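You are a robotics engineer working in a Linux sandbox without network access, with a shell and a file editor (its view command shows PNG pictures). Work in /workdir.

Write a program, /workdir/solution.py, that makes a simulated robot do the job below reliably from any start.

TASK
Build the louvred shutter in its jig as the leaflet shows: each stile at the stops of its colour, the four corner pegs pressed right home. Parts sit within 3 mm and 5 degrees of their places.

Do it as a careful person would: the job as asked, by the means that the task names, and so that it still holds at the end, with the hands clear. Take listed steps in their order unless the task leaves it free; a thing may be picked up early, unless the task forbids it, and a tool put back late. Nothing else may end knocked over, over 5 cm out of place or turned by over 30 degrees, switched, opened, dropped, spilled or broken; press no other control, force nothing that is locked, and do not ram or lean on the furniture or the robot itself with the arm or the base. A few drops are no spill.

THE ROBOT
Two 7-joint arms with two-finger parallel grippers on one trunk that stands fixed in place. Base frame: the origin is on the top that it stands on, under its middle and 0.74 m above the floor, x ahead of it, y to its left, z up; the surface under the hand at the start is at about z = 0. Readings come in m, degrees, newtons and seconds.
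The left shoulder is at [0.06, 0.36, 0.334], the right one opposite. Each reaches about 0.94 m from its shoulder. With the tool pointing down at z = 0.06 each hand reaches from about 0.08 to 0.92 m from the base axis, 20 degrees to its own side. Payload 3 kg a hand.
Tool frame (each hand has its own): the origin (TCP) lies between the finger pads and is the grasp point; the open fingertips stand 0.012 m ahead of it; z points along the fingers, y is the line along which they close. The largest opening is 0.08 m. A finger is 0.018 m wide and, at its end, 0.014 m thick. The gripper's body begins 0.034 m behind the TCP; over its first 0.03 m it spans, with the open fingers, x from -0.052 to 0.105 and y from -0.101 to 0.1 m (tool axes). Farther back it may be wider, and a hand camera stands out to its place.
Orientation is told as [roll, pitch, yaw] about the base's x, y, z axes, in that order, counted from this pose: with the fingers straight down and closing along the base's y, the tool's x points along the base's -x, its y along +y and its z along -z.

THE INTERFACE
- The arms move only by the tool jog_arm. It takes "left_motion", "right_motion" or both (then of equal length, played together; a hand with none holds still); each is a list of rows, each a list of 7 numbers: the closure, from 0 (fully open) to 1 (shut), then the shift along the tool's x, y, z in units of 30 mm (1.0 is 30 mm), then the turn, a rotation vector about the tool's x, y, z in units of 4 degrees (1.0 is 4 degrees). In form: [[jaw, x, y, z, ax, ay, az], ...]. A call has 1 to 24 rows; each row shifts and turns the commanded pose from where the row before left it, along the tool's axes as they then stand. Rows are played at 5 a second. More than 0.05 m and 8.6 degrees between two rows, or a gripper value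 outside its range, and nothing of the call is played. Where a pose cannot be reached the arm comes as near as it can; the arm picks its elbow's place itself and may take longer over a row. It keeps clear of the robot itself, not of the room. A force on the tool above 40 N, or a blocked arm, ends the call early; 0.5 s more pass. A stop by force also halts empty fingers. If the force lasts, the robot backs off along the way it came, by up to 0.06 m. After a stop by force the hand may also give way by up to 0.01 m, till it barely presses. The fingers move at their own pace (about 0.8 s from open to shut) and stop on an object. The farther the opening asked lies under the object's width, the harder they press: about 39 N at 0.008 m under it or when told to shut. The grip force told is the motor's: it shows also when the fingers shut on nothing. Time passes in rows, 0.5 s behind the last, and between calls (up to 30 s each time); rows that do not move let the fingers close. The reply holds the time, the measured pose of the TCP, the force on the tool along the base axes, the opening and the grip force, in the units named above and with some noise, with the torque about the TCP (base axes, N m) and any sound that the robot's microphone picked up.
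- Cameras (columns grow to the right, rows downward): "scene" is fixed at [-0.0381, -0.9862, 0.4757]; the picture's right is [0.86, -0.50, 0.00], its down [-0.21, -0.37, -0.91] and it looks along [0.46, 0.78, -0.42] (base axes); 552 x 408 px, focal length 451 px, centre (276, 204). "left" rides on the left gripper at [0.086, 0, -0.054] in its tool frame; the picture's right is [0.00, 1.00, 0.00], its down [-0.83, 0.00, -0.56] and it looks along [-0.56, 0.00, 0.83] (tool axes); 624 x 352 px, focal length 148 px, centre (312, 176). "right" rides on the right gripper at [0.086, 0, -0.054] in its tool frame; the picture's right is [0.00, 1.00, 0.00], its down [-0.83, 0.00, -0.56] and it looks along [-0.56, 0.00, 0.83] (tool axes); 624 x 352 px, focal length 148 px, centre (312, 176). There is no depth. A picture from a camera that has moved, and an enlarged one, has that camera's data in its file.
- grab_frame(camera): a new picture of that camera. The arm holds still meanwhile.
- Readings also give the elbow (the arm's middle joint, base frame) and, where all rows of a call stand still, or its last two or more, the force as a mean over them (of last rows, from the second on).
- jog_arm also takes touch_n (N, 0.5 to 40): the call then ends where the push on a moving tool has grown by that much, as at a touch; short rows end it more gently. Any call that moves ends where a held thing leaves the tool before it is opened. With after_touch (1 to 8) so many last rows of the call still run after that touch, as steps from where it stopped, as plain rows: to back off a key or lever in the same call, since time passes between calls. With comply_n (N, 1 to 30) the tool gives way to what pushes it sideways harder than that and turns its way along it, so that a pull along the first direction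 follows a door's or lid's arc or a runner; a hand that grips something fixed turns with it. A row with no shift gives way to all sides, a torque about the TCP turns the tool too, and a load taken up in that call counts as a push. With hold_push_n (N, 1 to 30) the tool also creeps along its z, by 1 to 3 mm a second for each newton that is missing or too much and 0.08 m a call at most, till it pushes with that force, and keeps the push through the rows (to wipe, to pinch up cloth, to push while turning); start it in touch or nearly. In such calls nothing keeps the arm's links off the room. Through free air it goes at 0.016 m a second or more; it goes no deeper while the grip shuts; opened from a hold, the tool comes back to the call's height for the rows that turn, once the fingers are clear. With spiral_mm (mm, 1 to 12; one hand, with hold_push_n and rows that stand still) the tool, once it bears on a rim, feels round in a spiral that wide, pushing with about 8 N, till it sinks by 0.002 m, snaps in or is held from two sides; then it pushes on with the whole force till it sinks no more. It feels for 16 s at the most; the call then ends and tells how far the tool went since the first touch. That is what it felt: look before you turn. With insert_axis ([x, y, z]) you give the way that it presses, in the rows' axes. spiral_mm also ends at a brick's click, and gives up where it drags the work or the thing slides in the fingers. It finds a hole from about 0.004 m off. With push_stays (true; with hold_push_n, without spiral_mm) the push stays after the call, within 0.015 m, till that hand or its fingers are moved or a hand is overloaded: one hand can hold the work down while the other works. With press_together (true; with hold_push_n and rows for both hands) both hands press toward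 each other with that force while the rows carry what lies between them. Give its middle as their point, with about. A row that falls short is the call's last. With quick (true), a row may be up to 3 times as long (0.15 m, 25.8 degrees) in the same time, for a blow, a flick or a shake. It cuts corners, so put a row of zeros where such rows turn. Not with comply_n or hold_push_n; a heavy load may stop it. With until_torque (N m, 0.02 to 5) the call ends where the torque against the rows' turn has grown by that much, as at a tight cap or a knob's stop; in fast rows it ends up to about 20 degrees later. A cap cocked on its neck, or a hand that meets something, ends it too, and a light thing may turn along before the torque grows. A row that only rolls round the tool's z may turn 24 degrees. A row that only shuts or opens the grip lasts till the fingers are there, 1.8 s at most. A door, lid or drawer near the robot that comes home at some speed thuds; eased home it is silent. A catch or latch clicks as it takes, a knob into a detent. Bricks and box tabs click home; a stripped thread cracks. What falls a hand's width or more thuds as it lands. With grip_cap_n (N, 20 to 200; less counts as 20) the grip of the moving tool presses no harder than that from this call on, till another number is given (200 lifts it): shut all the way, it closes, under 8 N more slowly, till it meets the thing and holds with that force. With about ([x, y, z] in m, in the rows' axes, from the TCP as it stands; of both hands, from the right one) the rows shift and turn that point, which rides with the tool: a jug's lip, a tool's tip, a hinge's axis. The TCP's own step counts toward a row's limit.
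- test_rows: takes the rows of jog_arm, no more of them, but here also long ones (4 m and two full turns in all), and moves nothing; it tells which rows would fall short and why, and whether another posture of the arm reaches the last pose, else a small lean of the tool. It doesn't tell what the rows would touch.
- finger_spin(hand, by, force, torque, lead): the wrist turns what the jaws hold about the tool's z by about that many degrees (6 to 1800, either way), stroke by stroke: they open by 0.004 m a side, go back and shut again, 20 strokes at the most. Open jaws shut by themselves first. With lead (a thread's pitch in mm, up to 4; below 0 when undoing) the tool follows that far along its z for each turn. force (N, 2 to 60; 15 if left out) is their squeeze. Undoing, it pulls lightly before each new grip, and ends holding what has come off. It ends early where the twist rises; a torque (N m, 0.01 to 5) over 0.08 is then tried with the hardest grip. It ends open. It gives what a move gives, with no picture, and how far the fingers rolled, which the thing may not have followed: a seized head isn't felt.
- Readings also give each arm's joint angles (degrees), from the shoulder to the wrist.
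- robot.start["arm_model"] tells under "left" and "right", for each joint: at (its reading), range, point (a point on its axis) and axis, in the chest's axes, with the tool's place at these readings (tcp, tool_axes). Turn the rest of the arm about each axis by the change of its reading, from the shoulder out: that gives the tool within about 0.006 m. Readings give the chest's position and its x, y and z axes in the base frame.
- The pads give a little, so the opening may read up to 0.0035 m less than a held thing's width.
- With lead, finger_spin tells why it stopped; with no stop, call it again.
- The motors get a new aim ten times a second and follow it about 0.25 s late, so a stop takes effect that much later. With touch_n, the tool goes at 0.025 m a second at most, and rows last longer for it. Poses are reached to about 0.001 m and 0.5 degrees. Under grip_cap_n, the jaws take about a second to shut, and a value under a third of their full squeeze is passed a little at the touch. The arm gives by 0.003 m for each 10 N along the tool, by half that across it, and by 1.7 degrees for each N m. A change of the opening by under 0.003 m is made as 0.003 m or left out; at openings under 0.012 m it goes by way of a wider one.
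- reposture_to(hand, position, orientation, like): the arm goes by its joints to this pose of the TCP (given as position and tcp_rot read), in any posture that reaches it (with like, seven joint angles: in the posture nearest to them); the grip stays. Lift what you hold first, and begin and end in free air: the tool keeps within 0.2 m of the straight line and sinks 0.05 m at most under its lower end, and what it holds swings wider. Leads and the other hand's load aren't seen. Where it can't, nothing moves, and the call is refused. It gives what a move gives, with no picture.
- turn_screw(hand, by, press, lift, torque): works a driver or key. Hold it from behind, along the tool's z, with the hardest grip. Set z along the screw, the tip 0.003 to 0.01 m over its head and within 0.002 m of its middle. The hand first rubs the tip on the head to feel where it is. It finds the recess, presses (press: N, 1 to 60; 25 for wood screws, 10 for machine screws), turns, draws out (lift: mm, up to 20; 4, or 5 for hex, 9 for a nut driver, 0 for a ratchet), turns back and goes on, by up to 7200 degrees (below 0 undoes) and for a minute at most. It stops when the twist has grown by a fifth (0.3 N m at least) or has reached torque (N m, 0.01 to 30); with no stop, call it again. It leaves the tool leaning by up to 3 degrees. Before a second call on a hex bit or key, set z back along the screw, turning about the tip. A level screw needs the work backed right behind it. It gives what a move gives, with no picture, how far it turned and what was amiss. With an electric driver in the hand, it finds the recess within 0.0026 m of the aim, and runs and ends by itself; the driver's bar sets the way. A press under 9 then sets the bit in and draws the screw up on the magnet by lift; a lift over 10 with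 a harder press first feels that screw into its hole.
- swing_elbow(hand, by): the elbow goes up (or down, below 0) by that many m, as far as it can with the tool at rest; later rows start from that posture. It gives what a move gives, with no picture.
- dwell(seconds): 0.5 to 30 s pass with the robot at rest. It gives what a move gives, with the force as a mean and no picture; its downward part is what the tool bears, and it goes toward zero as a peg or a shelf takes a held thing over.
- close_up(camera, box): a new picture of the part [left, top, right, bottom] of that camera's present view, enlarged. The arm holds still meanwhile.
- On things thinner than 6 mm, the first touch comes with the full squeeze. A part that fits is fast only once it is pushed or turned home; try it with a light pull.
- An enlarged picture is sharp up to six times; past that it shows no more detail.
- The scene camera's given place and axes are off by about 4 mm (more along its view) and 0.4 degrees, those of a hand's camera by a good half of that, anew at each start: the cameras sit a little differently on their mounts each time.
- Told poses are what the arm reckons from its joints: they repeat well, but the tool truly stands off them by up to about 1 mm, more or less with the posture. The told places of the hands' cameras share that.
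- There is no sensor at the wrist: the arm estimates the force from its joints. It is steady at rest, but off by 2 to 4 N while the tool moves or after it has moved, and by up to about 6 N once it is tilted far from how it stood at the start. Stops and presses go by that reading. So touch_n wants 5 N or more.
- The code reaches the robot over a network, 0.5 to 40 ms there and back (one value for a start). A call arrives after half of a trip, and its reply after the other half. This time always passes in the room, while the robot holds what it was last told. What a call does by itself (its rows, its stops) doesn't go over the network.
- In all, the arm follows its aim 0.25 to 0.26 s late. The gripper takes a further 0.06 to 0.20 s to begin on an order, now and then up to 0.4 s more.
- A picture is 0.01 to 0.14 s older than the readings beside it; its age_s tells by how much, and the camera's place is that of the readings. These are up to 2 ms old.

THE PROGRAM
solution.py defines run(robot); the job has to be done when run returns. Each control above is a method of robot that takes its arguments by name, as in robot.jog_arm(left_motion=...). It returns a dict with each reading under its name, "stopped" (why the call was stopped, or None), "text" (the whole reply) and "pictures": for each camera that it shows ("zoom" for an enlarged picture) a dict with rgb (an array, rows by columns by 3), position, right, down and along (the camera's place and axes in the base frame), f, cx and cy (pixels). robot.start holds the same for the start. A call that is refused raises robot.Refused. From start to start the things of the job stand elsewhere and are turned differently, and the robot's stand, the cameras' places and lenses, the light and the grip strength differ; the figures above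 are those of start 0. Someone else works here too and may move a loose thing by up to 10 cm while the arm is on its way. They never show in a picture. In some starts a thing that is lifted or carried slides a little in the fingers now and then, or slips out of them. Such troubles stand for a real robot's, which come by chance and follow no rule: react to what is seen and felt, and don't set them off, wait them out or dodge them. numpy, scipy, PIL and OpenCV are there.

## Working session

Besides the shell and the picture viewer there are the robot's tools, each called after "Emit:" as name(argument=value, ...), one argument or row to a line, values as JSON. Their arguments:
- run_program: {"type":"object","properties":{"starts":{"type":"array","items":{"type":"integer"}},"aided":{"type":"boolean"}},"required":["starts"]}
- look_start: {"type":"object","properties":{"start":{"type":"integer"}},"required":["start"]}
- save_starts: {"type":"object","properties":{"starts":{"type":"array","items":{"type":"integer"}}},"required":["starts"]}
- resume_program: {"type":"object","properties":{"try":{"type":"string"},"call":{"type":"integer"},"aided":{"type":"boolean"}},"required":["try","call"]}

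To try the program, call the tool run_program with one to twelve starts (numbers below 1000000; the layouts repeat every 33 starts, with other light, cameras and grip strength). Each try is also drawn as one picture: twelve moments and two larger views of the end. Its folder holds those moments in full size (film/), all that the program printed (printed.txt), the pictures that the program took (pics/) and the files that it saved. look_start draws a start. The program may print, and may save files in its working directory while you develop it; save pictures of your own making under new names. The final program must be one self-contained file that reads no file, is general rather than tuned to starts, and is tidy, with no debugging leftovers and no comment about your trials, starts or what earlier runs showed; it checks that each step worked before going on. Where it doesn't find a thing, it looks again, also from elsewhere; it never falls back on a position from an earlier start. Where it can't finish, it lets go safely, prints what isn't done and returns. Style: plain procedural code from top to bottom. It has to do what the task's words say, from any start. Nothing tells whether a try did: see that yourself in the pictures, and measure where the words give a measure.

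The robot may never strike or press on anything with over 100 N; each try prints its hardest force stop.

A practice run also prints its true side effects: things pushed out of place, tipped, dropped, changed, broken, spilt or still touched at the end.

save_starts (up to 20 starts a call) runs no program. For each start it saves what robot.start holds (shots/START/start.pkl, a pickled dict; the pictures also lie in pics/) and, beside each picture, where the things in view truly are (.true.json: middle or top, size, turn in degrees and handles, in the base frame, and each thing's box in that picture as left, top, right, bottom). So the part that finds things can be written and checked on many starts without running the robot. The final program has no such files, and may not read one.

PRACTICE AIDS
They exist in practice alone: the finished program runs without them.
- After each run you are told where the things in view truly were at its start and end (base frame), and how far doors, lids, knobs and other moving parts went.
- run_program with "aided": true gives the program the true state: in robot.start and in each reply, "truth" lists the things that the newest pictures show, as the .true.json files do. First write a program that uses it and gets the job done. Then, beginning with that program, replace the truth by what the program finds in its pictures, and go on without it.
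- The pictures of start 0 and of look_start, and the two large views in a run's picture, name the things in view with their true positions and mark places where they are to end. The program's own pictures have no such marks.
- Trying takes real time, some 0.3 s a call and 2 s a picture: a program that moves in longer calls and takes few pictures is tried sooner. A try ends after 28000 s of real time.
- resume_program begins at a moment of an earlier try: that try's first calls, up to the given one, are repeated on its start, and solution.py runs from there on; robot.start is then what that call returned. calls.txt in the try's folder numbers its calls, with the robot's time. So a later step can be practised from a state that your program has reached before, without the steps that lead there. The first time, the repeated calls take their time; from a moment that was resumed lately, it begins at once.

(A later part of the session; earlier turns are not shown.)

View /workdir/v/a.png

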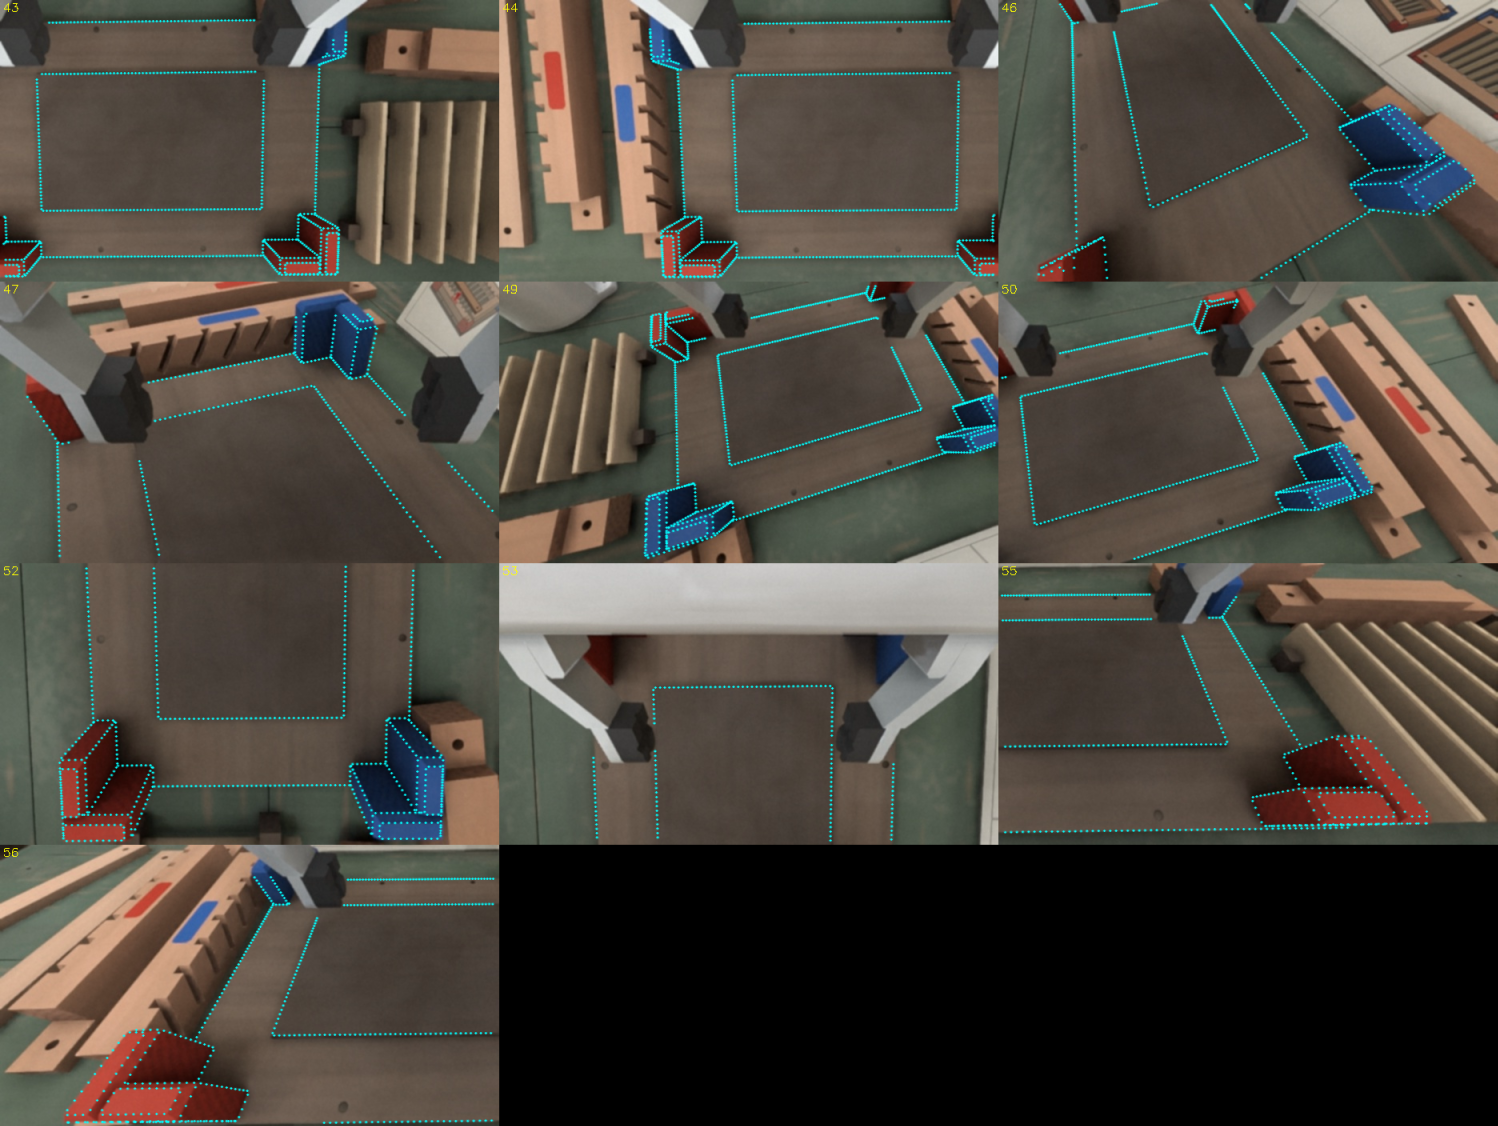

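```bash
cd /workdir && wc -l src/*.py && cat src/00_head.py src/10_geometry.py src/20_models.py src/30_vision.py
```

```text
   54 src/00_head.py
  135 src/10_geometry.py
  181 src/20_models.py
  213 src/30_vision.py
  109 src/40_motion.py
  324 src/50_planning.py
  258 src/60_finding.py
  425 src/70_job.py
 1699 total
"""Build the louvred shutter in its jig: two stiles, two rails, seven slats, two cover strips and four pegs.

The hands' cameras find the jig and the parts by colour and measure them by fitting models of their edges.
Each part is picked up, measured in the fingers, fed in by feel and then checked in its seat.
A part that has been moved or has slipped out is looked for and fetched anew, from hand to hand if it lies on its side.

Poses are 4 x 4 matrices; lengths are in m, angles in degrees and forces in N.
"""
import contextlib
import itertools

import cv2
import numpy as np
from scipy import ndimage
from scipy.spatial.transform import Rotation

# The robot
SIDE = {"left": 1, "right": -1}
OTHER = {"left": "right", "right": "left"}
DOWN = np.diag([-1.0, 1.0, -1.0, 1.0])              # the tool's axes when it points straight down
WIDE = 0.08                                         # the largest opening
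FELL_SHORT = "the arm fell short"
EDGE_STEP, EDGE_NOISE = 5.0, 1.5                    # the faintest edge in grey levels; its scatter in pixels

# The bench and the kit
BENCH_DEPTH = 0.79
PLATE, STOPS, HOLDERS = 0.012, 0.059, 0.025         # heights of the jig's floor, its stops and the parts' holders
GROOVE_SLANT, GROOVE_LENGTH = 35.0, 0.0328
GROOVE_MOUTHS = 0.0041 + 0.032 * np.arange(-3, 4)   # along a stile
UPRIGHT = np.eye(4)

# Feeding parts in
SLAT_TILT = 21.0                                    # the most that the hand can lean between the rails
DIP_TILT, INSET, PLAY = 3.0, 0.0025, 0.0005         # a stile or rail dips in this far from its stop, and ends this near

# How far (x, y, z, roll, pitch, yaw) a thing that stands on the bench may be from where its colour shows it
ON_TOP = (0.02, 0.02, 0.001, 0.1, 0.1, 5)

# Places (hand, x, y) from which the whole bench can be looked over
STATIONS = [("left", 0.32, 0.4), ("left", 0.46, 0.42), ("right", 0.3, -0.38), ("right", 0.55, -0.38),
            ("right", 0.42, -0.1), ("left", 0.3, 0.55), ("right", 0.36, -0.53), ("right", 0.64, -0.45),
            ("left", 0.6, 0.48), ("left", 0.36, 0.25), ("right", 0.3, -0.25), ("left", 0.22, 0.05)]

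# What is known so far; the dictionaries other than NOW have one entry for each hand
NOW = {}                                            # the newest readings
AIM, JAWS, SPAN = {}, {}, {}                        # the commanded pose and opening; the width of the part to hold
LENS, MOUNT, GAIN = {}, {}, {}                      # the camera as told, its error on its mount, its white balance
SHOULDER, JIG = {}, {}                              # the shoulder's place; the jig's pose as this hand sees it
PARTS = []                                          # the parts that have been found, see new_part
FIXED, RACKS = [], []                               # solids: what stands fast, and the holders of slats and pegs
HOMES = []                                          # where the parts lay when they were found
BLOCKED = []                                        # grips that have failed for the present seat


# ---------------------------------------------------------------- poses and solids

def shift(x=0.0, y=0.0, z=0.0):
    pose = np.eye(4)
    pose[:3, 3] = x, y, z
    return pose


def turn(axis, degrees):
    pose = np.eye(4)
    pose[:3, :3] = Rotation.from_euler(axis, degrees, degrees=True).as_matrix()
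    return pose


def twist(x):
    """The pose for a shift (m) and a rotation vector (rad)."""
    pose = shift(*x[:3])
    pose[:3, :3] = cv2.Rodrigues(np.array(x[3:6], float))[0]
    return pose


def inverse(pose):
    back = np.eye(4)
    back[:3, :3] = pose[:3, :3].T
    back[:3, 3] = -pose[:3, :3].T @ pose[:3, 3]
    return back


def apply(pose, points):
    return np.asarray(points, float) @ pose[:3, :3].T + pose[:3, 3]


def difference(first, second):
    """Shift and rotation vector, in base axes, that lead from the first pose to the second."""
    spin = Rotation.from_matrix(second[:3, :3] @ first[:3, :3].T).as_rotvec()
    return np.r_[second[:3, 3] - first[:3, 3], spin]


def nudged(pose, change):
    """The pose shifted, and turned about its own origin, in base axes."""
    moved = twist(change)
    moved[:3, 3] += pose[:3, 3]
    moved[:3, :3] = moved[:3, :3] @ pose[:3, :3]
    return moved


def apart(first, second):
    """Distance (m) and angle (degrees) between two poses."""
    change = difference(first, second)
    return np.linalg.norm(change[:3]), np.degrees(np.linalg.norm(change[3:]))


def heading(pose):
    return np.degrees(np.arctan2(pose[1, 0], pose[0, 0]))


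def block(low, high, chamfer=0.0):
    """A box as half spaces (normal, offset); its top edges may be chamfered."""
    planes = [np.r_[axis, high[i]] for i, axis in enumerate(np.eye(3))]
    planes += [np.r_[-axis, -low[i]] for i, axis in enumerate(np.eye(3))]
    if chamfer:
        planes += [(planes[i] + planes[2] - [0, 0, 0, chamfer]) / np.sqrt(2) for i in (0, 1, 3, 4)]
    return np.array(planes)


def placed(solids, pose):
    moved = []
    for planes in solids:
        normals = planes[:, :3] @ pose[:3, :3].T
        moved.append(np.c_[normals, planes[:, 3] + normals @ pose[:3, 3]])
    return moved


def hidden(points, eye, solids):
    """Which of the points have a solid between them and the eye."""
    blocked = np.zeros(len(points), bool)
    rays = eye - points
    for planes in solids:
        height = points @ planes[:, :3].T - planes[:, 3] + 0.0001
        rate = rays @ planes[:, :3].T + 1e-12
        crossing = -height / rate
        enter = np.where(rate < 0, crossing, 0.0).max(1).clip(0)
        leave = np.where(rate > 0, crossing, 1.0).min(1).clip(None, 1)
        blocked |= enter < leave
    return blocked


def clearance(points, solids):
    """Lower bound of the distance from the points to the solids; negative inside."""
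    return min([(points @ p[:, :3].T - p[:, 3]).max(1).min() for p in solids], default=1.0)


def chain(points, closed=False):
    points = list(points) + (list(points[:1]) if closed else [])
    return list(zip(points[:-1], points[1:]))


def corners(low, high, z, inset=0.0):
    x0, y0, x1, y1 = low[0] + inset, low[1] + inset, high[0] - inset, high[1] - inset
    return [(x0, y0, z), (x1, y0, z), (x1, y1, z), (x0, y1, z)]


def block_edges(low, high, chamfer=0.0):
    foot, brow = corners(low, high, low[2]), corners(low, high, high[2] - chamfer)
    edges = chain(foot, True) + chain(brow, True) + list(zip(foot, brow))
    if chamfer:
        edges += chain(corners(low, high, high[2], chamfer), True)
    return edges


def profile_edges(profile, half_width):
    """Edges of an (x, z) outline drawn out along y."""
    near, far = ([(x, side * half_width, z) for x, z in profile] for side in (-1, 1))
    return chain(near, True) + chain(far, True) + list(zip(near, far))


def ring(x, y, z, radius):
    angles = np.arange(20) * np.pi / 10
    radius /= np.cos(np.pi / 20)
    return chain([(x + radius * np.cos(a), y + radius * np.sin(a), z) for a in angles], True)


def shape(edges, solids, spacing=0.003):
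    """A model: points along its edges, their directions, and its solids."""
    points, directions, numbers = [], [], []
    for number, (start, end) in enumerate(np.array(edges, float)):
        length = np.linalg.norm(end - start)
        count = max(1, int(round(length / spacing)))
        points += [start + (end - start) * (i + 0.5) / count for i in range(count)]
        directions += [(end - start) / length] * count
        numbers += [number] * count
    return dict(points=np.array(points), directions=np.array(directions), numbers=np.array(numbers),
                hull=np.vstack([np.reshape(edges, (-1, 3))[::2], points[::4]]), solids=solids)


# ---------------------------------------------------------------- the kit
# Every part has its origin under its middle, x along its length and z up.
# A probe is (colour, weight, z, x0, x1, y0, y1): a patch that should show that colour, or should not.
# A model also tells: period, the turn about z after which it looks the same; turns, the ways in which it fits its
# seat; rolls, the sides on which it may come to lie; alike, the poses that can't be told apart; level, the height at
# which it stands in its holder.

FLANKS, INVERTED = [turn("x", 90), turn("x", -90)], turn("x", 180)


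def outline_probes(colour, z, half_length, half_width):
    sides = [(colour, -0.2, z, -half_length, half_length, y - 0.003, y + 0.003)
             for y in (-half_width - 0.005, half_width + 0.005)]
    ends = [(colour, weight, z, side * x - 0.006, side * x + 0.006, -half_width, half_width)
            for side in (-1, 1) for x, weight in ((half_length + 0.007, -0.12), (half_length - 0.007, 0.12))]
    return [(colour, 1.0, z, -half_length, half_length, -half_width, half_width)] + sides + ends


def stile_model(colour, side):
    """The grooves are cut into the face toward side * y."""
    profile = [(0.17, 0), (0.17, 0.01), (0.1295, 0.01), (0.1295, 0.035)]
    edges = profile_edges(profile + [(-x, z) for x, z in profile[::-1]], 0.018)
    edges += [edge for x in (-0.15, 0.15) for z in (0, 0.01) for edge in ring(x, 0, z, 0.00425)]
    slope = -np.array([np.sin(np.radians(GROOVE_SLANT)), 0, np.cos(np.radians(GROOVE_SLANT))])
    for x in GROOVE_MOUTHS:
        mouth = np.array([(x - 0.0043, side * 0.018, 0.035), (x - 0.0043, side * 0.009, 0.035),
                          (x + 0.0043, side * 0.009, 0.035), (x + 0.0043, side * 0.018, 0.035)])
        edges += chain([mouth[0] + 0.028 * slope, *mouth, mouth[3] + 0.033 * slope])
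    edges += [((-0.025, side * y, 0.035), (0.025, side * y, 0.035)) for y in (-0.014, 0.004)]
    edges += [((x, -side * 0.01, 0.035), (x, 0, 0.035)) for x in (-0.03, 0.03)]
    solids = [block((-0.17, -0.018, 0), (0.17, 0.018, 0.01)), block((-0.1295, -0.018, 0), (0.1295, 0.018, 0.035))]
    probes = [(colour, 1.0, 0.035, -0.029, 0.029, -side * 0.005 - 0.008, -side * 0.005 + 0.008),
              ("wood", 0.3, 0.035, -0.03, 0.03, side * 0.01 - 0.005, side * 0.01 + 0.005)]
    probes += [("wood", 0.5, 0.035, x - 0.047, x + 0.047, -0.017, 0.017) for x in (-0.08, 0.08)]
    leans = [shift(y=side * 0.018) @ turn("x", -side * angle) @ shift(y=-side * 0.018) for angle in (0, 3, 6, 9)]
    return dict(shape(edges, solids), probes=probes, size=(0.34, 0.036, 0.035), period=360, turns=leans,
                colour="wood", rolls=(0, 90, -90, 180), alike=[UPRIGHT])


def rail_model():
    profile = [(0.0785, 0), (0.0785, 0.01), (0.115, 0.01), (0.115, 0.035), (0.0785, 0.035), (0.0785, 0.045)]
    edges = profile_edges(profile + [(-x, z) for x, z in profile[::-1]], 0.02)
    edges += ring(0.097, 0, 0.035, 0.00455) + ring(-0.097, 0, 0.035, 0.00455)
    solids = [block((-0.115, -0.02, 0.01), (0.115, 0.02, 0.035)), block((-0.0785, -0.02, 0), (0.0785, 0.02, 0.045))]
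    return dict(shape(edges, solids), probes=outline_probes("wood", 0.04, 0.115, 0.02),
                size=(0.23, 0.04, 0.045), period=180, turns=[UPRIGHT, turn("z", 180)],
                colour="wood", rolls=(0, 90), alike=[UPRIGHT, turn("x", 180)])


def strip_model():
    low, high = (-0.17, -0.018, 0), (0.17, 0.018, 0.01)
    edges = block_edges(low, high) + ring(0.15, 0, 0.01, 0.00455) + ring(-0.15, 0, 0.01, 0.00455)
    return dict(shape(edges, [block(low, high)]), probes=outline_probes("wood", 0.01, 0.17, 0.018),
                size=(0.34, 0.036, 0.01), period=180, turns=[UPRIGHT, turn("z", 180)],
                colour="wood", rolls=(0,), alike=[UPRIGHT, turn("x", 180)])


def slat_edges(half_length):
    lines = [(y, z) for y in (-0.00304, 0.00304) for z in (0.001, 0.029)] + [(-0.002, 0.03), (0.002, 0.03)]
    return [((-half_length, y, z), (half_length, y, z)) for y, z in lines]


def slat_model():
    edges = slat_edges(0.085)
    for x in (-0.087, 0.087):
        edges += chain([(x, y, 0.0285) for y in np.linspace(-0.002, 0.002, 13)])
        edges += [((x, y, 0.002), (x, y, 0.028)) for y in (-0.003, 0.003)]
    return dict(shape(edges, [block((-0.087, -0.003, 0), (0.087, 0.003, 0.03), 0.0015)], 0.002),
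                probes=outline_probes("pale", 0.03, 0.087, 0.003),
                size=(0.174, 0.006, 0.03), period=180, turns=[UPRIGHT, turn("z", 180)],
                colour="pale", rolls=(90, 45, -45, 0), alike=[UPRIGHT, turn("x", 180)], level=0.008,
                holder=[block((x - 0.009, -0.019, -0.008), (x + 0.009, 0.019, 0.011)) for x in (-0.06, 0.06)])


def flat_slat_model(eye=(0, 0.1, 0)):
    """A slat that lies on a face: its ends, and the outline that is seen from the eye, a place in its frame."""
    section = np.array([(a * y, 0.015 + b * z)
                        for y, z in ((0.003, 0.013), (0.0007, 0.015)) for a in (-1, 1) for b in (-1, 1)])
    rays = (section - eye[1:]) @ (1, 1j)
    outer = section[np.argsort(np.angle(rays / rays.mean()))[[0, -1]]]
    edges = [((-0.085, y, z), (0.085, y, z)) for y, z in outer]
    edges += [((x, y, 0.002), (x, y, 0.028)) for x in (-0.087, 0.087) for y in (-0.003, 0.003)]
    return dict(shape(edges, [block((-0.087, -0.003, 0.0015), (0.087, 0.003, 0.0285))], 0.002), outline=flat_slat_model)


def slat_face_model(eye=(0, 0.1, 0)):
    """A slat as it is seen from the eye, a place beside and above it in its frame."""
    near = np.sign(eye[1]) * 0.003
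    edges = [((-0.085, y, z), (0.085, y, z)) for y, z in ((near, 0.0004), (near, 0.0287), (-0.8 * near, 0.03))]
    edges += [((x, near, 0.002), (x, near, 0.028)) for x in (-0.0872, 0.0872)]
    return dict(shape(edges, [], 0.002), outline=slat_face_model)


def peg_model(eye=(0.1, 0, 0.1)):
    """Its edges are the outline that is seen from the eye, a place in the peg's frame."""
    bearing, half = np.arctan2(eye[1], eye[0]), np.arccos(0.004 / max(np.hypot(*eye[:2]), 0.005))
    toward = np.array([np.cos(bearing), np.sin(bearing), 0])
    edges = [edge for z, radius in ((0.06, 0.0039), (0, 0.002)) for edge in ring(0, 0, z, radius)
             if np.mean(edge, 0) @ toward * np.sign(eye[2] - z) < 0.2 * radius]
    edges += [[(0.004 * np.cos(a), 0.004 * np.sin(a), z) for z in (0.007, 0.059)]
              for a in (bearing - half, bearing + half)]
    sides = np.array([(1, 0, 0, 0.0037), (0.949, 0, -0.316, 0.0018), (0, 0, 1, 0.06), (0, 0, -1, 0)])
    solid = np.vstack([placed([sides], turn("z", a))[0] for a in range(0, 360, 30)])
    probes = [("peg", 1.0, z, -0.002, 0.002, -0.002, 0.002) for z in (0.028, 0.038, 0.048, 0.059)]
    return dict(shape(edges, [solid], 0.0015), probes=probes, size=(0.008, 0.008, 0.06), period=1,
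                turns=[turn("z", a) for a in range(0, 360, 30)], outline=peg_model,
                colour="peg", rolls=(0,), alike=[turn("z", a) for a in range(0, 360, 2)], level=0.004,
                holder=[block((-0.025, -0.025, -0.004), (0.025, 0.025, 0.019))],
< truncated lines 308-317 >
... STOPS)), ((0.1155, 0.13, PLATE), (0.133, 0.1705, STOPS)):
            low, high = np.sort(np.multiply(wall, mirror), axis=0)
            edges += block_edges(low, high - (0, 0, 0.0042)) + chain(corners(low, high, STOPS, 0.003), True)
            solids.append(block(low, high, 0.0042))
            probes.append(("blue" if mirror[0] > 0 else "red", 1.0, STOPS, low[0], high[0], low[1], high[1]))
    return dict(shape(edges, solids, 0.004), probes=probes, period=360)


def leaflet_model():
    """Its origin is the middle of the board's foot; the board leans back along x."""
    lean = turn("y", 30)
    edges = chain(apply(lean, [(0, -0.21, 0), (0, 0.21, 0), (0, 0.21, 0.304), (0, -0.21, 0.304)]), True)
    face = placed([np.array([[-1.0, 0, 0, 0]])], lean)[0]
    solids = [np.vstack([block((0, -0.21, 0), (0.195, 0.21, 0.266)), face])]
    probes = [("white", 2.0, 0.0, 0.002, 0.014, -0.2, 0.2), ("white", -2.0, 0.0, -0.014, -0.002, -0.2, 0.2)]
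    for x, _, z in apply(lean, [(0, 0, up) for up in (0.02, 0.08, 0.14)]):
        probes += [("white", weight, z, x - 0.004, x + 0.004, side * y - 0.008, side * y + 0.008)
                   for side in (-1, 1) for y, weight in ((0.2, 0.5), (0.22, -0.5))]
        probes.append(("white", 1.0, z, x - 0.01, x + 0.01, -0.2, 0.2))
    return dict(shape(edges, solids, 0.006), probes=probes, period=360)


MODELS = {"blue stile": stile_model("blue", -1), "red stile": stile_model("red", 1), "rail": rail_model(),
          "cover strip": strip_model(), "slat": slat_model(), "flat slat": flat_slat_model(),
          "louvre": shape(slat_edges(0.076), slat_model()["solids"]), "slat face": slat_face_model(),
          "peg": peg_model(), "jig": jig_model(), "leaflet": leaflet_model()}

# Grips from above: the height of the TCP over the part's foot, and the places along the part
GRIPS = {"blue stile": (0.031, np.r_[0, 0.0145 + 0.032 * np.arange(-3, 3)]),
         "red stile": (0.031, np.r_[0, 0.0145 + 0.032 * np.arange(-3, 3)]),
         "rail": (0.04, 0.015 * np.arange(-4, 5)),
         "cover strip": (0.014, 0.02 * np.arange(-4, 5)),
         "slat": (0.032, (-0.015, 0.0, 0.015)),
         "peg": (0.061, (0.0,))}

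# The same for a part that lies on its side, counted from its middle; they leave room for the other hand
SIDE_GRIPS = {"blue stile": (0.013, (-0.04, 0.04, -0.06, 0.06)),
              "red stile": (0.013, (-0.04, 0.04, -0.06, 0.06)),
              "rail": (0.015, (-0.04, 0.04, -0.06, 0.06)),
              "cover strip": (0.013, (-0.06, 0.06)),
              "slat": (0.01, (-0.045, 0.045, -0.06, 0.06, -0.076, 0.076)),
              "peg": (0.009, (0.011, 0.018))}

# Heights over the place where a part is let go: at which it starts in, to which it is fed, and that is deep enough
FEEDS = {"blue stile": (0.051, -0.001, 0.0015),
         "red stile": (0.051, -0.001, 0.0015),
         "rail": (0.041, -0.001, 0.0015),
         "cover strip": (0.016, -0.001, 0.0015),
         "slat": (0.014, 0.0, 0.002),
         "peg": (0.046, 0.003, 0.009)}

# The parts whose grooves or holes take a slat or a peg
HOSTS = {"slat": ("blue stile", "red stile"), "peg": ("cover strip",)}

# The seats in the jig's frame, in the order of the leaflet
SEATS = ([("blue stile", shift(0.097, 0, PLATE) @ turn("z", -90)),
          ("red stile", shift(-0.097, 0, PLATE) @ turn("z", -90))]
         + [("rail", shift(0, y, PLATE)) for y in (0.15, -0.15)]
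         + [("slat", shift(0, -x, PLATE + 0.035) @ turn("x", GROOVE_SLANT) @ shift(z=-GROOVE_LENGTH))
            for x in GROOVE_MOUTHS]
         + [("cover strip", shift(x, 0, PLATE + 0.035) @ turn("z", -90)) for x in (0.097, -0.097)]
         + [("peg", shift(x, y, PLATE + 0.003)) for y in (0.15, -0.15) for x in (0.097, -0.097)])


# ---------------------------------------------------------------- fitting models to pictures

def camera(view):
    return view["told"] @ MOUNT[view["hand"]]


def pixels(view, points):
    """Array coordinates of points that are given in the camera's frame."""
    return points[..., :2] / np.maximum(points[..., 2:], 1e-4) * view["f"] + view["centre"]


def project(view, points):
    return pixels(view, apply(inverse(camera(view)), points))


def sample(image, spots):
    spots = spots.astype(np.float32)
    return cv2.remap(image, spots[..., 0], spots[..., 1], cv2.INTER_LINEAR, borderMode=cv2.BORDER_REPLICATE)


def gripper_solids(opening, margin):
    solids = [block((-0.034, -0.105, -0.12), (0.034, 0.105, -0.036 + margin))]
    for pose in (np.eye(4), turn("z", 180)):
        inner, wide = opening / 2 - 0.0005, 0.0095 + margin
        solids += placed([block((-wide, inner, -0.011), (wide, opening / 2 + 0.015 + margin, 0.0115 + margin)),
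                          block((-wide - 0.002, inner + 0.006, -0.05),
                                (wide + 0.002, opening / 2 + 0.028 + margin, -0.008))], pose)
    return solids


def in_sight(view, points, solids, border=4):
    """Which of these points of the base frame the picture shows."""
    eye = camera(view)
    local = apply(inverse(eye), points)
    spots = pixels(view, local)
    size = np.array(view["image"].shape[1::-1])
    shown = (local[:, 2] > 0.02) & (spots > border).all(1) & (spots < size - 1 - border).all(1)
    own = placed(gripper_solids(view["opening"], 0.002), view["tool"])
    shown[shown] = ~hidden(points[shown], eye[:3, 3], list(solids) + own)
    return shown


def match_edges(view, model, pose, solids, reach):
    """For each visible edge point of the model, the colour steps near it in the picture (reach in m)."""
    if "outline" in model:
        model = model["outline"](apply(inverse(pose), camera(view)[:3, 3]))
    shown = np.flatnonzero(in_sight(view, apply(pose, model["points"]), placed(model["solids"], pose) + solids))
    if len(shown) < 3:
        return None
    relative = inverse(camera(view)) @ pose
    local = apply(relative, model["points"][shown])
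    spots = pixels(view, local)
    scale = view["f"] / local[:, 2]
    along = pixels(view, local + 1e-4 * model["directions"][shown] @ relative[:3, :3].T) - spots
    length = np.linalg.norm(along, axis=1)
    along /= length[:, None] + 1e-12
    across = along[:, ::-1] * [1, -1]

    offsets = spots[None] - spots[:, None]
    crowded = ((np.abs((offsets * across[:, None]).sum(2)) < 3.0)
               & (np.abs((offsets * along[:, None]).sum(2)) < 18 * length[:, None])
               & (np.abs(along @ along.T) > 0.97)
               & (model["numbers"][shown][None] != model["numbers"][shown][:, None])).any(1)
    span = np.clip(reach * scale, 2.5, 45)
    steps = np.arange(-np.ceil(span.max()) - 2, np.ceil(span.max()) + 3)
    line = spots[:, None] + steps[None, :, None] * across[:, None]
    profile = sum(sample(view["image"], line + k * along[:, None]) for k in (-1.2, 0, 1.2)) / 3
    slope = np.linalg.norm(profile[:, 2:] - profile[:, :-2], axis=2)
    before, here, after = slope[:, :-2], slope[:, 1:-1], slope[:, 2:]
    where = steps[2:-2] + 0.5 * (before - after) / np.minimum(before - 2 * here + after, -1e-6)
    strength = np.where((here > before) & (here >= after) & (np.abs(where) < span[:, None]), here, 0)
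    best = np.argsort(-strength, axis=1)[:, :3]
    strength, where = np.take_along_axis(strength, best, 1), np.take_along_axis(where, best, 1)
    found = (strength > EDGE_STEP) & (strength > 0.25 * strength[:, :1])
    targets = np.where(found, (spots * across).sum(1)[:, None] + where, 1e4)
    weight = np.clip(strength / 25, 0.2, 1) * np.where(crowded, 0.1, 1.0)[:, None]
    weight *= np.clip(length / (0.6e-4 * scale), 0.1, 1)[:, None]
    lengthwise = pixels(view, local + 1e-4 * relative[:3, np.argmax(model.get("size", 0))]) - spots
    crosswise = np.abs((lengthwise * across).sum(1)) > 0.4 * np.linalg.norm(lengthwise, axis=1)
    return dict(view=view, points=model["points"][shown], across=across, targets=targets, weight=weight,
                scale=scale, crosswise=crosswise)


def misfit(match, relative):
    """Signed pixel distances from the projected edge points to their candidate steps."""
    spots = pixels(match["view"], apply(relative, match["points"]))
    return (spots * match["across"]).sum(1)[:, None] - match["targets"]


def adjust(matches, relative, x, spread, width):
    """Robust least squares over x; relative(x, view) is the model's pose in that camera's frame."""
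    for narrowing in (1.0, 0.7, 0.5, 0.4):
        normal = np.diag(1 / spread ** 2)
        pull = -x / spread ** 2
        for match in matches:
            errors = misfit(match, relative(x, match["view"]))
            soft = np.maximum(narrowing * width * match["scale"], 0.7)[:, None]
            weights = match["weight"] / (1 + (errors / soft) ** 2) ** 2
            choice = weights.argmax(1)[:, None]
            error = np.take_along_axis(errors, choice, 1)[:, 0]
            weight = np.take_along_axis(weights, choice, 1)[:, 0] / EDGE_NOISE ** 2
            slopes = np.array([misfit(match, relative(x + 1e-5 * unit, match["view"]))[:, 0] - errors[:, 0]
                               for unit in np.eye(len(x))]) / 1e-5
            normal += (slopes * weight) @ slopes.T
            pull -= slopes @ (weight * error)
        x = x + np.linalg.solve(normal, pull)
    return x


def support(matches, pose):
    """The share of the visible edges that lie on a step of colour: lengthwise or crosswise, whichever is less."""
    if not matches:
        return 0.0
    hits = np.concatenate([np.abs(misfit(m, inverse(camera(m["view"])) @ pose)).min(1)
                           < np.maximum(1.2, 0.0003 * m["scale"]) for m in matches])
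    crosswise = np.concatenate([m["crosswise"] for m in matches])
    return min([hits[group].mean() for group in (crosswise, ~crosswise) if group.sum() >= 8], default=0.0)


def fit(views, model, guess, spread, reaches, solids=()):
    """The model's pose near the guess, and its support. The spread (m, degrees) is in the model's axes."""
    spread = np.maximum(np.r_[spread[:3], np.radians(spread[3:])], 1e-6)
    x, matches = np.zeros(6), []
    for reach in reaches:
        matches = [match_edges(view, model, guess @ twist(x), list(solids), reach) for view in views]
        matches = [match for match in matches if match]
        x = adjust(matches, lambda x, view: inverse(camera(view)) @ guess @ twist(x), x, spread, reach)
    return guess @ twist(x), support(matches, guess @ twist(x))


def ramp(values, low, high):
    return np.clip((values - low) / (high - low), 0, 1)


def colour_map(view, colour):
    """Per pixel: +1 where it has the colour, -1 where not, and 0 where the gripper is in the way."""
    if colour not in view:
        red, green, blue = np.moveaxis(view["image"], 2, 0)
        total = red + green + blue + 6
        warm, yellow = 100 * (red - green) / total, 100 * (green - blue) / total
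        light = total / np.percentile(total, 45)
        glare = 3 * ramp(light, 1.15, 1.5)
        share = {"wood": ramp(warm + glare, 6.5, 8.5) * ramp(warm, 22, 16) * ramp(light, 0.85, 1.1),
                 "pale": ramp(warm, -0.5, 1.5) * ramp(warm, 8.5, 6.5) * ramp(yellow, 1.5, 3) * ramp(light, 1.25, 1.6),
                 "peg": ramp(warm, 11, 14) * ramp(warm, 31, 26) * ramp(light, 1.4, 1.1),
                 "red": ramp(warm, 22, 28),
                 "blue": ramp(yellow, -8, -14),
                 "white": ramp(np.abs(warm), 5, 3) * ramp(light, 1.15, 1.45)}[colour]
        view[colour] = np.float32((2 * share - 1) * free_sight(view))
    return view[colour]


def free_sight(view):
    if "free" not in view:
        height, width = view["image"].shape[:2]
        spots = np.stack(np.meshgrid(np.arange(1.5, width, 4), np.arange(1.5, height, 4)), -1)
        rays = np.c_[(spots.reshape(-1, 2) - view["centre"]) / view["f"], np.ones(spots.size // 2)]
        shown = in_sight(view, apply(camera(view), 0.3 * rays), [], 0).reshape(spots.shape[:2])
        view["free"] = cv2.resize(np.float32(shown), (width, height))
    return view["free"]


def scan(views, model, area, yaws, cell=0.002, count=4, level=0.0):
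    """The poses at which the model's colours fit best, with their scores; area is (x0, x1, y0, y1)."""
    found = []
    for yaw in yaws:
        frame = turn("z", yaw)
        rim = apply(inverse(frame), corners(area[::2], area[1::2], 0))[:, :2]
        margin = np.abs([probe[3:] for probe in model["probes"]]).max(0).reshape(2, 2).max(1) + 2 * cell
        origin, pad = rim.min(0), np.ceil(margin / cell).astype(int)
        size = np.ceil((rim.max(0) - origin) / cell).astype(int) + 1
        sums, score = {}, np.zeros(size[::-1], np.float32)
        for colour, weight, z, x0, x1, y0, y1 in model["probes"]:
            if (colour, z) not in sums:
                plane = frame @ shift(*(origin - pad * cell), z + level)
                sums[colour, z] = cv2.integral(plan_view(views, colour, plane, cell, size + 2 * pad), sdepth=cv2.CV_32F)
            low = np.floor(np.array([x0, y0]) / cell + 1).astype(int) + pad
            high = np.maximum(np.floor(np.array([x1, y1]) / cell + 1).astype(int) + pad, low + 1)
            for sign, column, row in ((1, *low), (1, *high), (-1, low[0], high[1]), (-1, high[0], low[1])):
                score += sign * weight / np.prod(high - low) * sums[colour, z][row:, column:][:size[1], :size[0]]
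        score /= sum(abs(probe[1]) for probe in model["probes"])
        rows, columns = np.nonzero((score >= cv2.dilate(score, np.ones((9, 9)))) & (score > 0.1))
        for i in np.argsort(-score[rows, columns])[:4 * count]:
            pose = frame @ shift(*(origin + cell * np.array([columns[i], rows[i]])), level)
            if area[0] <= pose[0, 3] <= area[1] and area[2] <= pose[1, 3] <= area[3]:
                found.append((pose, float(score[rows[i], columns[i]])))
    best = []
    for pose, score in sorted(found, key=lambda item: -item[1]):
        if len(best) < count and not any(overlaps(model, pose, other) for other, _ in best):
            best.append((pose, score))
    return best


def plan_view(views, colour, plane, cell, size):
    """The pictures' mean colour map, laid onto a level grid."""
    total, seen = 0, 0
    for view in views:
        lens = np.array([[view["f"], 0, view["centre"][0]], [0, view["f"], view["centre"][1]], [0, 0, 1]])
        mapping = lens @ (inverse(camera(view)) @ plane)[:3, [0, 1, 3]] * (cell, cell, 1)
        colours, free = (cv2.warpPerspective(layer, mapping, tuple(map(int, size)),
                                             flags=cv2.INTER_LINEAR | cv2.WARP_INVERSE_MAP)
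                         for layer in (colour_map(view, colour), free_sight(view)))
        total, seen = total + colours, seen + free
    return total / np.maximum(seen, 1)


def overlaps(model, pose, other):
    """Whether two poses of a model stand for the same thing."""
    length, width, _ = model.get("size", (0.1, 0.1, 0))
    x, y, _ = apply(inverse(other), pose[:3, 3])
    return abs(x) < length / 2 + 0.008 and abs(y) < width / 2 + 0.008
```

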